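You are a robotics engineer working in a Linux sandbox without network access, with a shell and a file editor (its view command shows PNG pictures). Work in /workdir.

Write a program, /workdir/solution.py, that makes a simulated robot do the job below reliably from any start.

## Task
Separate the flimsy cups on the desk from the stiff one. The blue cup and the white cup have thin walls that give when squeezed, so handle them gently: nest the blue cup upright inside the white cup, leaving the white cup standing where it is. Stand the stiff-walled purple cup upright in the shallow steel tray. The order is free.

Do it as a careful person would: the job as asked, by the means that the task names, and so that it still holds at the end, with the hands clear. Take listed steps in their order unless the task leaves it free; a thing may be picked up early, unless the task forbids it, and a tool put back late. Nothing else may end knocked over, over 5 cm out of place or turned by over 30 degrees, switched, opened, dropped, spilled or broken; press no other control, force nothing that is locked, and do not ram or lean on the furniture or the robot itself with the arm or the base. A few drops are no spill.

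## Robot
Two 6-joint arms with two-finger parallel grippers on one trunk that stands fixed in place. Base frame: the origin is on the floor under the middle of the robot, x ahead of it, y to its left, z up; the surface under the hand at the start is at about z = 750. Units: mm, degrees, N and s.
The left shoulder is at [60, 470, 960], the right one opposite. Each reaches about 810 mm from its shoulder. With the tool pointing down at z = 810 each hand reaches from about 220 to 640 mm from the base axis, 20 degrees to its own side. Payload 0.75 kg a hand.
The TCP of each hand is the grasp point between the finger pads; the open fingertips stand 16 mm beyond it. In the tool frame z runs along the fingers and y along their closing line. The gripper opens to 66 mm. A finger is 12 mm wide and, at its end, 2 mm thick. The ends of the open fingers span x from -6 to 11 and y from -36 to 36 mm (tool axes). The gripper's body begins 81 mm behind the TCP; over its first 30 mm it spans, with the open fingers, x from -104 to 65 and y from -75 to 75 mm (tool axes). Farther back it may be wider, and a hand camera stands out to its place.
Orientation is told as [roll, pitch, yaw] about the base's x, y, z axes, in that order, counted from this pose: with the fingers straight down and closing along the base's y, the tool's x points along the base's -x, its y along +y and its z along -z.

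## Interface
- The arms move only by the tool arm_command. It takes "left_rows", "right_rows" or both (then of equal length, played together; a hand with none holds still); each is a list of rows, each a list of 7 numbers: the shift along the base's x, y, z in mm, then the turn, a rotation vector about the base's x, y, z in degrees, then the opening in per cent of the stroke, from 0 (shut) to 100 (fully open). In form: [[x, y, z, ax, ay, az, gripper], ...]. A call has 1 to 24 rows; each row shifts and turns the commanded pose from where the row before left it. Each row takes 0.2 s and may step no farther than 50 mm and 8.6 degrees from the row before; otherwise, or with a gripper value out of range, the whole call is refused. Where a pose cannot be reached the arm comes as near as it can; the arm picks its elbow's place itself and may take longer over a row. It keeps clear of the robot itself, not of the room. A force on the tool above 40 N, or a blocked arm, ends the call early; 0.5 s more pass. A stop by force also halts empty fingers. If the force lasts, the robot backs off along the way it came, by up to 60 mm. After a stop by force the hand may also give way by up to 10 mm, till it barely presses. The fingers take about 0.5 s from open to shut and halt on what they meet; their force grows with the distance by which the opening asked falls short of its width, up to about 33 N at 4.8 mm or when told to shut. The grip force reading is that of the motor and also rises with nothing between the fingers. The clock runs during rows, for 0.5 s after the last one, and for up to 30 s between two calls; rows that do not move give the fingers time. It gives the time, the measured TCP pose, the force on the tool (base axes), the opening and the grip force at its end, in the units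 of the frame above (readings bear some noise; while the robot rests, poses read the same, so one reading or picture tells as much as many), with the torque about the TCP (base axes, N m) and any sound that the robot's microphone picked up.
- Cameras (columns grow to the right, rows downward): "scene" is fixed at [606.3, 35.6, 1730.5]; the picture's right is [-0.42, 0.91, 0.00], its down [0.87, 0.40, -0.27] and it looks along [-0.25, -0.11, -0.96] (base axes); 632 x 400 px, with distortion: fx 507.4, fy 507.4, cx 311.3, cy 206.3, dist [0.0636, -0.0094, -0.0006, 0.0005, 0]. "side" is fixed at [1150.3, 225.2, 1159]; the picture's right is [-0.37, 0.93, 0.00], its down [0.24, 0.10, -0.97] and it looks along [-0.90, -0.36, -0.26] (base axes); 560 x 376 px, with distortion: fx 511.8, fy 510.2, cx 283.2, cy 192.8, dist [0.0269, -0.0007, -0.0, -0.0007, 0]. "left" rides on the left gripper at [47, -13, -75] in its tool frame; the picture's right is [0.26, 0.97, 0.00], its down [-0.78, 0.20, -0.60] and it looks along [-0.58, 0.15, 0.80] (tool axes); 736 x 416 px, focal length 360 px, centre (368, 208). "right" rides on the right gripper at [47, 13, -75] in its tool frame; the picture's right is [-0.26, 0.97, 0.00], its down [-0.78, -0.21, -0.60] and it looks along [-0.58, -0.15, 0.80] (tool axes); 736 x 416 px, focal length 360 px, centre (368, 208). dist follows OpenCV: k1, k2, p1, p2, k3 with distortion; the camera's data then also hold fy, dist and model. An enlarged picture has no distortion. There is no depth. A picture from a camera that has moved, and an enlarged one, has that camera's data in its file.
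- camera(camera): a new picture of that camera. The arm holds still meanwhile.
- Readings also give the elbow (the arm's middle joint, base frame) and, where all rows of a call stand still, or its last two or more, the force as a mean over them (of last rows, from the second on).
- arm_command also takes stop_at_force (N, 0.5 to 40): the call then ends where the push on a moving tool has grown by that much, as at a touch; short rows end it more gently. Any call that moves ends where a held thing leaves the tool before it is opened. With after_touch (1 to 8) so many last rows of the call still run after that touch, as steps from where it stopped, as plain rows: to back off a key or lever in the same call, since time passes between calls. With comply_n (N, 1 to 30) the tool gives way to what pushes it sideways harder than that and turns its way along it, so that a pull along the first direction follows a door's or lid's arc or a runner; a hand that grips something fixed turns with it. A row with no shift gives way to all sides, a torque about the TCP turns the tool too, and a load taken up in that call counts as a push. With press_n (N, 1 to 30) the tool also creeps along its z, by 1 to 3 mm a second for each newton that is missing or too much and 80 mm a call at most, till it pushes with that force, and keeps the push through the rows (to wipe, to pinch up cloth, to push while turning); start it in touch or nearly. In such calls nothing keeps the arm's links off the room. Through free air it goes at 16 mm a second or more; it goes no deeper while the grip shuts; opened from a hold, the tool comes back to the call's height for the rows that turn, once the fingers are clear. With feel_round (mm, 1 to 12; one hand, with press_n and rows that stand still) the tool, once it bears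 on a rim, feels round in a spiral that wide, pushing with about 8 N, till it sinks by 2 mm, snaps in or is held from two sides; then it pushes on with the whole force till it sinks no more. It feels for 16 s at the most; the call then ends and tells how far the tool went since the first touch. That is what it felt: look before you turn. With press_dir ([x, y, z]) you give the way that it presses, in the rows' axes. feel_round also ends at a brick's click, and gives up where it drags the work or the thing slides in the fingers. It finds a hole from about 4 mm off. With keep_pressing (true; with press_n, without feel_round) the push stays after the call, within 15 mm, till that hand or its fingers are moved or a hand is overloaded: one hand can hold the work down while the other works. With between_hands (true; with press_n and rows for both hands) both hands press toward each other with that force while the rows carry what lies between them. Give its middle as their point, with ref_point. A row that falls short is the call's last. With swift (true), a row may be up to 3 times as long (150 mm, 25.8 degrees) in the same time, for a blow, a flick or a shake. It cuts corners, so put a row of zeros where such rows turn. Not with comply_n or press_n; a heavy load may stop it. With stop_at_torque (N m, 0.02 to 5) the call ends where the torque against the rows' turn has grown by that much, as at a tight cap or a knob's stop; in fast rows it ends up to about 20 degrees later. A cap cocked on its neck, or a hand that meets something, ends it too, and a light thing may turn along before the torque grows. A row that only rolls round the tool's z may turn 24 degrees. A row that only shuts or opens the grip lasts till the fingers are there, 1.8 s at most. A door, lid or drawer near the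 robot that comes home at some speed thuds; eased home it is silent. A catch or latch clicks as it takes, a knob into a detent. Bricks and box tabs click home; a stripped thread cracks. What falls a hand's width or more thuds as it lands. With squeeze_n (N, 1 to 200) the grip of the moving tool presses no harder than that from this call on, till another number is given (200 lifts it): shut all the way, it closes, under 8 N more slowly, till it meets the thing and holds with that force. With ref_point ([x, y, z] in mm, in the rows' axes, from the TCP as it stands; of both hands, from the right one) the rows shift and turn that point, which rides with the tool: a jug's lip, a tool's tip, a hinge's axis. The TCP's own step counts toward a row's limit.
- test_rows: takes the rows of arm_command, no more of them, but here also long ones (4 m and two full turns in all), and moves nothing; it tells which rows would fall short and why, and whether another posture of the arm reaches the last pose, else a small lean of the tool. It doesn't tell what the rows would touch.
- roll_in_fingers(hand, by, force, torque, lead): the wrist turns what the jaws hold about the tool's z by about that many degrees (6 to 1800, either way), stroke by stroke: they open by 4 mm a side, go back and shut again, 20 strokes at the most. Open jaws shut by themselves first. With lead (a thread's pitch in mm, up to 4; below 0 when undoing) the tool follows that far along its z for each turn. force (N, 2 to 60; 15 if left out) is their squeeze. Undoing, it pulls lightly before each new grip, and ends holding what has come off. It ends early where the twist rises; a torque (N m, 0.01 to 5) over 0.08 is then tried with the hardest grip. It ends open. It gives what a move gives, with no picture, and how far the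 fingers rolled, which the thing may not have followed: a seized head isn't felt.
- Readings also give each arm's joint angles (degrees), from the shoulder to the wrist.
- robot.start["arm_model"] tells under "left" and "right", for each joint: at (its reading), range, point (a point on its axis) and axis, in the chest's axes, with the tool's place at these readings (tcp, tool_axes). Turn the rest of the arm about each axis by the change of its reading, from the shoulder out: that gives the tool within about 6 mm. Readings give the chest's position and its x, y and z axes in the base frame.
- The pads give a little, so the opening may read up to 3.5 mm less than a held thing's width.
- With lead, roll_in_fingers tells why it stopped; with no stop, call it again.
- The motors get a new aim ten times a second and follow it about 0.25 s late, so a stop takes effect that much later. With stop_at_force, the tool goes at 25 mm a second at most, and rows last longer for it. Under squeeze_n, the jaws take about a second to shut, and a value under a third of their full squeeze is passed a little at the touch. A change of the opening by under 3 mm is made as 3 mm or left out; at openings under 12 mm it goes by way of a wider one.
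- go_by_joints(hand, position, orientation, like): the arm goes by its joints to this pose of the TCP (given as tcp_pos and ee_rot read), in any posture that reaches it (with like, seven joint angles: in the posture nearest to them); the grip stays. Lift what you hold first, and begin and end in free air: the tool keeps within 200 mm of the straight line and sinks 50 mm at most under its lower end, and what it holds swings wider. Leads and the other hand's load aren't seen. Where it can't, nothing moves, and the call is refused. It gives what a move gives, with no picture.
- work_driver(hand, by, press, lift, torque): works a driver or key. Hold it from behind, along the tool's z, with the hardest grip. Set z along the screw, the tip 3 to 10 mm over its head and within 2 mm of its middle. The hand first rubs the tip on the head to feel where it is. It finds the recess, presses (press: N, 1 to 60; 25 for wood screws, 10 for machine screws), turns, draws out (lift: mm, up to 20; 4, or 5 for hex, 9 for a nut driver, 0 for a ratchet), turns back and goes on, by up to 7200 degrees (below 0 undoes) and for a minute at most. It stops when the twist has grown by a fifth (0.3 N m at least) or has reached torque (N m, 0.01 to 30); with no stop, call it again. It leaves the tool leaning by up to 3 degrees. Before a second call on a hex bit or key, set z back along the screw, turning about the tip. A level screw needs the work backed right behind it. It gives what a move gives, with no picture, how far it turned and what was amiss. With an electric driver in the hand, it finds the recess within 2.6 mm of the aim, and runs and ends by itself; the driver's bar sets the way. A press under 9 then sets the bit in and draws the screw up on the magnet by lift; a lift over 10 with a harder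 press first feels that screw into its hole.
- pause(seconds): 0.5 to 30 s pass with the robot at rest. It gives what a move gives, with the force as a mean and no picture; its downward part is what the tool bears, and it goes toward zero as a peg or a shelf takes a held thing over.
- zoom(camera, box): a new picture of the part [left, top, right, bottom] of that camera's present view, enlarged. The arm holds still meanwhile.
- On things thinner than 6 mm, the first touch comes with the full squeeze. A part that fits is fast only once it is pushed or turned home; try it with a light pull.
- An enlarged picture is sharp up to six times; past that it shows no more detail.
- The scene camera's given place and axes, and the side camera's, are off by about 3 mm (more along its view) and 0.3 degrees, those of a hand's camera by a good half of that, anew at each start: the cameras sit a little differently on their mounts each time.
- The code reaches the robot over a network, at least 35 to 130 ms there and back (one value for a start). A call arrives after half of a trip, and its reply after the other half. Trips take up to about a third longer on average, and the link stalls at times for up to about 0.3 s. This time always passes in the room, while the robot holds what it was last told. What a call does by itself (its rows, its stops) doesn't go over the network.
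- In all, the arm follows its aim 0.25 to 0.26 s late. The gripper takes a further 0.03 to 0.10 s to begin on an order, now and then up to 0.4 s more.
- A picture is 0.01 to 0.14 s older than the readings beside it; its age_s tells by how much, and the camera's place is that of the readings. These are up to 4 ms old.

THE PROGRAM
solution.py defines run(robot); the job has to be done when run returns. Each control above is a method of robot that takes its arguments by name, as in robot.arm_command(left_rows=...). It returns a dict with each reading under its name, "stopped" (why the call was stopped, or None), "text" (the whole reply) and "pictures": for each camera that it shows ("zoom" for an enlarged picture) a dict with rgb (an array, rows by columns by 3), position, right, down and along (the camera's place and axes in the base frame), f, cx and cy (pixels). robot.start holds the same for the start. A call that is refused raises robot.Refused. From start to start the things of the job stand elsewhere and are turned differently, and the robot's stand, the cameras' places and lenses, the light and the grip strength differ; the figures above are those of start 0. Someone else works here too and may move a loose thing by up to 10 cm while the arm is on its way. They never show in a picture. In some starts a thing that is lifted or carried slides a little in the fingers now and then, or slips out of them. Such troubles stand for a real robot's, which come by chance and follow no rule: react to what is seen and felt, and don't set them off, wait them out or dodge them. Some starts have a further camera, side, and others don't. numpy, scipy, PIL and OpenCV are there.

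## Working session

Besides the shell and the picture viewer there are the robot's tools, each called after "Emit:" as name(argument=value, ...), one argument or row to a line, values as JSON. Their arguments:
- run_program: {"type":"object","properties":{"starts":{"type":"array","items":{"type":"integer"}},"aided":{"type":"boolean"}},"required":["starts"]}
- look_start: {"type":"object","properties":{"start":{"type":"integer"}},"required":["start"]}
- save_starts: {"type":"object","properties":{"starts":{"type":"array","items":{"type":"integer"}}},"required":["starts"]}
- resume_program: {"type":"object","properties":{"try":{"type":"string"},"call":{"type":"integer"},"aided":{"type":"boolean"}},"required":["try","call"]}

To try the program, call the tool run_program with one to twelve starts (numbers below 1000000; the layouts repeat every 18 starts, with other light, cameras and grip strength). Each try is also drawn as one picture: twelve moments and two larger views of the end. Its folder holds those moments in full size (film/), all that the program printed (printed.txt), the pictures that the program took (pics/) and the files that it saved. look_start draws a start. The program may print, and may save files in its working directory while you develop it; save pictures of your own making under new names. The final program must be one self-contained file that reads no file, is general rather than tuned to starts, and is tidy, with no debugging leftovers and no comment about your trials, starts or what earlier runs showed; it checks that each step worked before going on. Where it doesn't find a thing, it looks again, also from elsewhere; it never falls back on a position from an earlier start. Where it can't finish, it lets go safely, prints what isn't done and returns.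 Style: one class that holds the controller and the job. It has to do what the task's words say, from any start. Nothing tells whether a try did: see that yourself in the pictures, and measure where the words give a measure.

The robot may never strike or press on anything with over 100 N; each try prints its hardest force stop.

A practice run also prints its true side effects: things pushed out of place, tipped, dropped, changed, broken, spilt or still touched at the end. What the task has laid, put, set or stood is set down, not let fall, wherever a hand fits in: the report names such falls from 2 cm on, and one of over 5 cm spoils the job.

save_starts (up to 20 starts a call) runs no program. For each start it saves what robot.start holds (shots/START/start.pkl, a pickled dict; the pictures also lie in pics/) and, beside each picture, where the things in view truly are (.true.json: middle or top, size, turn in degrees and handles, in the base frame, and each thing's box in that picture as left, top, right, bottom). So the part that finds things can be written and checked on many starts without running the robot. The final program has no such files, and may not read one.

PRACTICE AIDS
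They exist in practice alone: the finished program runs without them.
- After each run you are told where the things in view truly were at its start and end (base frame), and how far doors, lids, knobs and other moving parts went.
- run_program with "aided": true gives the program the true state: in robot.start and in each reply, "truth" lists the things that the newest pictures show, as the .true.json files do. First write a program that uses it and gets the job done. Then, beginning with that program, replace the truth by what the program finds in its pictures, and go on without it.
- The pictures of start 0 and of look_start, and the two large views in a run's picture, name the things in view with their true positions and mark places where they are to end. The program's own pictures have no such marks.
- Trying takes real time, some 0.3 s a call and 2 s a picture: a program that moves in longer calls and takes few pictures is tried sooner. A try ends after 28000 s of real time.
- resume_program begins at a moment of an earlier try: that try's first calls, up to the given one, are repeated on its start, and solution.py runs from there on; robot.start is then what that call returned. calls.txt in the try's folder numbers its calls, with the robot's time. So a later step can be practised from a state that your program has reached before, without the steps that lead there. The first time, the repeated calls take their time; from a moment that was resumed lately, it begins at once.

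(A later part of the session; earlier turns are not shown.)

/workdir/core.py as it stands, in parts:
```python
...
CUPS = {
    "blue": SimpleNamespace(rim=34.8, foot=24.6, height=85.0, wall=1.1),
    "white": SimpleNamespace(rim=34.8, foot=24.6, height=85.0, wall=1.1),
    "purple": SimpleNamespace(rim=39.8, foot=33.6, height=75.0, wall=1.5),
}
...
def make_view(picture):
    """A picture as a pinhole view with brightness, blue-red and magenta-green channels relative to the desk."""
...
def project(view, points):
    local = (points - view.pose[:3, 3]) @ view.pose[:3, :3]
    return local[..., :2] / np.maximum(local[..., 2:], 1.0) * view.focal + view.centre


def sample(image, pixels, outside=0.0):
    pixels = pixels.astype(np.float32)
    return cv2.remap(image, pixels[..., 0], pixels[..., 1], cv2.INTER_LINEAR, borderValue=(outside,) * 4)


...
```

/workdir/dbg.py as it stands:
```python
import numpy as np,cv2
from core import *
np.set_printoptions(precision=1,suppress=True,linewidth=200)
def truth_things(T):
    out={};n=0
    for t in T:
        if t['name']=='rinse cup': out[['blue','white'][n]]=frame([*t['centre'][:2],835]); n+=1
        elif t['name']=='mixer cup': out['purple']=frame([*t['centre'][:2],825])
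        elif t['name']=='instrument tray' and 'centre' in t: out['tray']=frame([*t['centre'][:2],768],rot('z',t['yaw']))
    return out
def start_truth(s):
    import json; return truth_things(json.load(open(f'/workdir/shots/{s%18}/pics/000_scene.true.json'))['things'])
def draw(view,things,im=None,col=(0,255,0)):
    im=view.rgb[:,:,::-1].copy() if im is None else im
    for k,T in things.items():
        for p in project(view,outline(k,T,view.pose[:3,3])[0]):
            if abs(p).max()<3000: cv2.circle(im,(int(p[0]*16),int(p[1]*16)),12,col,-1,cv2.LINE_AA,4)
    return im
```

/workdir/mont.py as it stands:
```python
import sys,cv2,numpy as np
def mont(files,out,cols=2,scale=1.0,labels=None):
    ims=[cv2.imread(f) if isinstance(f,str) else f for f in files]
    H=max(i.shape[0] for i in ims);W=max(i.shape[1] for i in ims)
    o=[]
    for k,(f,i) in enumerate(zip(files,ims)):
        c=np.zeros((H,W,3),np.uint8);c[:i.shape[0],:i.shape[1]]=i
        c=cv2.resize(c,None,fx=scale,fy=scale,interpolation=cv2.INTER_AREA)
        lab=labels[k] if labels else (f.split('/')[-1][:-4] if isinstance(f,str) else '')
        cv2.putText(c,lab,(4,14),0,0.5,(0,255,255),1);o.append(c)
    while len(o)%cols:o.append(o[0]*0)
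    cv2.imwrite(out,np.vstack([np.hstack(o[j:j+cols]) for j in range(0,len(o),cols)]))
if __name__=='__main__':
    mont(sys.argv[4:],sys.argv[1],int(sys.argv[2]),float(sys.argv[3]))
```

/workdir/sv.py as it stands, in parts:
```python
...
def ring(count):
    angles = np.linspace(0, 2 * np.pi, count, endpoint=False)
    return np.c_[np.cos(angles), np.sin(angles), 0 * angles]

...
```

```bash
cd /workdir && cat > t3.py <<'EOF'
from sv import *
from dbg import *
from mont import mont
import pickle,time,json,sys
ims=[]
np.set_printoptions(precision=2)
for s in range(58):
    st=pickle.load(open(f'shots/{s}/start.pkl','rb')); v=make_view(st['pictures']['scene']); TH=start_truth(s); line=str(s)
    for k in ('purple','blue','white'):
        P=project(v,np.concatenate([TH[k][:3,3]+r*CUPS[k].rim*ring(16) for r in (.2,.45,.7)]))[None]
        c=sample(cv2.GaussianBlur(v.channels,(0,0),1.2),P)[0]; sc=c[:,0]+.1
        line+=f' |{k[0]} L{np.percentile(c[:,0],[10,90])} b{np.percentile(c[:,1]/sc,[10,90])} p{np.percentile(c[:,2]/sc,[10,90])}'
    if s in (0,5,6,9,11,15,23,24,30,33,41,51,21,31): print(line)
EOF
python3 t3.py
```

```text
0 |p L[0.25 0.59] b[0.09 0.21] p[0.14 0.32] |b L[0.08 0.24] b[0.91 1.26] p[-0.02  0.17] |w L[0.18 0.56] b[-0.09 -0.01] p[-0.02  0.  ]
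5 |p L[0.26 0.48] b[0.17 0.28] p[0.23 0.36] |b L[0.09 0.32] b[0.88 1.22] p[0.02 0.12] |w L[0.23 0.67] b[-0.05 -0.  ] p[-0.02  0.  ]
6 |p L[0.3  0.66] b[0.13 0.24] p[0.17 0.3 ] |b L[0.15 0.32] b[1.13 1.29] p[-0.03  0.01] |w L[0.39 0.71] b[-0.04 -0.02] p[-0.03 -0.02]
9 |p L[0.28 0.55] b[0.13 0.24] p[0.2  0.32] |b L[0.1  0.28] b[0.96 1.26] p[-0.01  0.13] |w L[0.22 0.62] b[-0.05  0.01] p[-0.02 -0.01]
11 |p L[0.27 0.5 ] b[0.12 0.22] p[0.19 0.31] |b L[0.07 0.23] b[0.94 1.26] p[0.02 0.21] |w L[0.19 0.61] b[-0.09 -0.02] p[-0.01 -0.  ]
15 |p L[0.25 0.52] b[0.12 0.23] p[0.21 0.39] |b L[0.14 0.27] b[1.15 1.29] p[-0.04  0.04] |w L[0.32 0.69] b[-0.11 -0.06] p[-0.04 -0.03]
21 |p L[0.28 0.49] b[0.12 0.19] p[0.22 0.31] |b L[0.09 0.28] b[0.99 1.22] p[-0.01  0.08] |w L[0.18 0.67] b[-0.08 -0.03] p[-0.01  0.01]
23 |p L[0.27 0.61] b[0.1  0.22] p[0.19 0.35] |b L[0.08 0.26] b[0.92 1.23] p[-0.02  0.13] |w L[0.2  0.65] b[-0.09 -0.05] p[-0.02  0.  ]
24 |p L[0.3  0.62] b[0.12 0.24] p[0.18 0.32] |b L[0.15 0.33] b[0.99 1.31] p[-0.03  0.03] |w L[0.35 0.72] b[-0.06 -0.03] p[-0.04 -0.03]
30 |p L[0.24 0.55] b[0.09 0.21] p[0.2  0.38] |b L[0.07 0.25] b[0.86 1.27] p[-0.02  0.17] |w L[0.2  0.71] b[-0.12 -0.06] p[-0.03 -0.01]
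31 |p L[0.28 0.59] b[0.11 0.2 ] p[0.2  0.32] |b L[0.1  0.27] b[0.99 1.3 ] p[-0.03  0.1 ] |w L[0.22 0.67] b[-0.09 -0.03] p[-0.02  0.  ]
33 |p L[0.22 0.56] b[0.12 0.23] p[0.2  0.41] |b L[0.09 0.26] b[0.99 1.27] p[-0.03  0.14] |w L[0.23 0.7 ] b[-0.11 -0.06] p[-0.03 -0.01]
41 |p L[0.27 0.54] b[0.17 0.28] p[0.21 0.36] |b L[0.09 0.2 ] b[1.02 1.29] p[0.   0.16] |w L[0.23 0.6 ] b[-0.05 -0.01] p[-0.03 -0.02]
51 |p L[0.28 0.53] b[0.14 0.25] p[0.19 0.33] |b L[0.14 0.27] b[0.85 1.28] p[-0.05  0.04] |w L[0.35 0.64] b[-0.06 -0.03] p[-0.04 -0.03]
```

```bash
cd /workdir && python3 -c "
import json,glob
for s in range(18):
    d={}
    for f in glob.glob(f'shots/{s}/pics/*.true.json')+glob.glob(f'shots/{s+18}/pics/*.true.json')+glob.glob(f'shots/{s+36}/pics/*.true.json'):
        for t in json.load(open(f))['things']:
            if 'centre' in t and 'cup' not in t['name'] and 'tray' not in t['name'] and 'sheet' not in t['name']: d[t['name'][:9]]=[int(x) for x in t['centre']]
    print(s,d)
"; python3 -c "
import pickle,numpy as np
for s in range(0,58,3):
    st=pickle.load(open(f'/workdir/shots/{s}/start.pkl','rb')); print(s,{k:(p['rgb'].shape[:2],np.round(p['position']).tolist() if k in('scene','side') else p['f']) for k,p in st['pictures'].items()})
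L=pickle.load(open('/workdir/runs/005_start3/log.pkl','rb'))
for e in L[:4]: print(e.get('tag'),e['pic']['rgb'].shape,{k:v for k,v in e['pic'].items() if k!='rgb'})
"
```

```text
0 {}
1 {}
2 {}
3 {'pen': [707, 222, 755], 'desk phon': [646, 449, 781]}
4 {'desk phon': [702, 366, 781]}
5 {'safety gl': [535, -705, 770]}
6 {'safety gl': [531, -721, 770]}
7 {}
8 {}
9 {'safety gl': [508, -632, 770]}
10 {}
11 {'safety gl': [511, -674, 770], 'desk phon': [691, 391, 781], 'pen': [741, 150, 755]}
12 {'safety gl': [491, -703, 770]}
13 {}
14 {}
15 {'safety gl': [493, -688, 770]}
16 {}
17 {}
0 {'scene': ((400, 632), [606.0, 36.0, 1730.0]), 'right': ((416, 736), 360.0), 'left': ((416, 736), 360.0), 'side': ((376, 560), [1150.0, 225.0, 1159.0])}
3 {'scene': ((400, 632), [624.0, -47.0, 1663.0]), 'right': ((416, 736), 360.0), 'left': ((416, 736), 360.0), 'side': ((376, 560), [733.0, -622.0, 1206.0])}
6 {'scene': ((400, 632), [189.0, -292.0, 1914.0]), 'right': ((416, 736), 360.0), 'left': ((416, 736), 360.0), 'side': ((376, 560), [-271.0, 473.0, 1146.0])}
9 {'scene': ((400, 632), [486.0, -110.0, 1938.0]), 'right': ((416, 736), 360.0), 'left': ((416, 736), 360.0), 'side': ((376, 560), [1013.0, 558.0, 1338.0])}
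12 {'scene': ((400, 632), [756.0, -48.0, 1902.0]), 'right': ((416, 736), 360.0), 'left': ((416, 736), 360.0), 'side': ((376, 560), [1284.0, -563.0, 1267.0])}
15 {'scene': ((400, 632), [89.0, -231.0, 1848.0]), 'right': ((416, 736), 360.0), 'left': ((416, 736), 360.0), 'side': ((376, 560), [946.0, 477.0, 1228.0])}
18 {'scene': ((400, 632), [531.0, 70.0, 1741.0]), 'right': ((416, 736), 360.0), 'left': ((416, 736), 360.0), 'side': ((376, 560), [1103.0, 348.0, 1135.0])}
21 {'scene': ((400, 632), [639.0, 84.0, 1655.0]), 'right': ((416, 736), 360.0), 'left': ((416, 736), 360.0), 'side': ((376, 560), [1076.0, 5.0, 1209.0])}
24 {'scene': ((400, 632), [303.0, -557.0, 1865.0]), 'right': ((416, 736), 360.0), 'left': ((416, 736), 360.0), 'side': ((376, 560), [1200.0, 331.0, 1229.0])}
27 {'scene': ((400, 632), [735.0, 78.0, 1861.0]), 'right': ((416, 736), 360.0), 'left': ((416, 736), 360.0), 'side': ((376, 560), [1227.0, -419.0, 1326.0])}
30 {'scene': ((400, 632), [713.0, -377.0, 1887.0]), 'right': ((416, 736), 360.0), 'left': ((416, 736), 360.0), 'side': ((376, 560), [1208.0, -639.0, 1341.0])}
33 {'scene': ((400, 632), [515.0, -363.0, 1888.0]), 'right': ((416, 736), 360.0), 'left': ((416, 736), 360.0), 'side': ((376, 560), [842.0, 537.0, 1236.0])}
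36 {'scene': ((400, 632), [582.0, 262.0, 1690.0]), 'right': ((416, 736), 360.0), 'left': ((416, 736), 360.0), 'side': ((376, 560), [1191.0, -8.0, 1137.0])}
39 {'scene': ((400, 632), [511.0, -22.0, 1695.0]), 'right': ((416, 736), 360.0), 'left': ((416, 736), 360.0), 'side': ((376, 560), [-149.0, -512.0, 1183.0])}
42 {'scene': ((400, 632), [464.0, -265.0, 1936.0]), 'right': ((416, 736), 360.0), 'left': ((416, 736), 360.0), 'side': ((376, 560), [1238.0, 206.0, 1318.0])}
45 {'scene': ((400, 632), [351.0, -191.0, 1939.0]), 'right': ((416, 736), 360.0), 'left': ((416, 736), 360.0), 'side': ((376, 560), [1270.0, -298.0, 1310.0])}
48 {'scene': ((400, 632), [660.0, -124.0, 1933.0]), 'right': ((416, 736), 360.0), 'left': ((416, 736), 360.0), 'side': ((376, 560), [1397.0, -109.0, 1237.0])}
51 {'scene': ((400, 632), [46.0, -275.0, 1832.0]), 'right': ((416, 736), 360.0), 'left': ((416, 736), 360.0), 'side': ((376, 560), [963.0, 478.0, 1185.0])}
54 {'scene': ((400, 632), [714.0, -260.0, 1852.0]), 'right': ((416, 736), 360.0), 'left': ((416, 736), 360.0), 'side': ((376, 560), [691.0, 570.0, 1290.0])}
57 {'scene': ((400, 632), [535.0, 44.0, 1688.0]), 'right': ((416, 736), 360.0), 'left': ((416, 736), 360.0), 'side': ((376, 560), [913.0, 461.0, 1149.0])}
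scene (400, 632, 3) {'position': array([ 624.5,  -47.2, 1662.9]), 'right': array([0.0824, 0.9966, 0.    ]), 'down': array([ 0.9415, -0.0779, -0.3278]), 'along': array([-0.3267,  0.027 , -0.9447]), 'f': 445.4, 'cx': 311.3, 'cy': 206.3, 'fy': 445.4, 'dist': array([ 0.0636, -0.0094, -0.0006,  0.0005,  0.    ]), 'model': 'radial', 'age_s': 0.025}
zoom blue (396, 632, 3) {'position': array([ 624.5,  -47.2, 1662.9]), 'right': array([0.0824, 0.9966, 0.    ]), 'down': array([ 0.9415, -0.0779, -0.3278]), 'along': array([-0.3267,  0.027 , -0.9447]), 'f': 1881.2, 'cx': 556.6, 'cy': -66.2, 'age_s': 0.016}
zoom white (396, 632, 3) {'position': array([ 624.5,  -47.2, 1662.9]), 'right': array([0.0824, 0.9966, 0.    ]), 'down': array([ 0.9415, -0.0779, -0.3278]), 'along': array([-0.3267,  0.027 , -0.9447]), 'f': 1840.7, 'cx': 354.2, 'cy': -332.2, 'age_s': 0.036}
zoom purple (396, 632, 3) {'position': array([ 624.5,  -47.2, 1662.9]), 'right': array([0.0824, 0.9966, 0.    ]), 'down': array([ 0.9415, -0.0779, -0.3278]), 'along': array([-0.3267,  0.027 , -0.9447]), 'f': 1887.8, 'cx': 10.4, 'cy': -268.1, 'age_s': 0.033}
```

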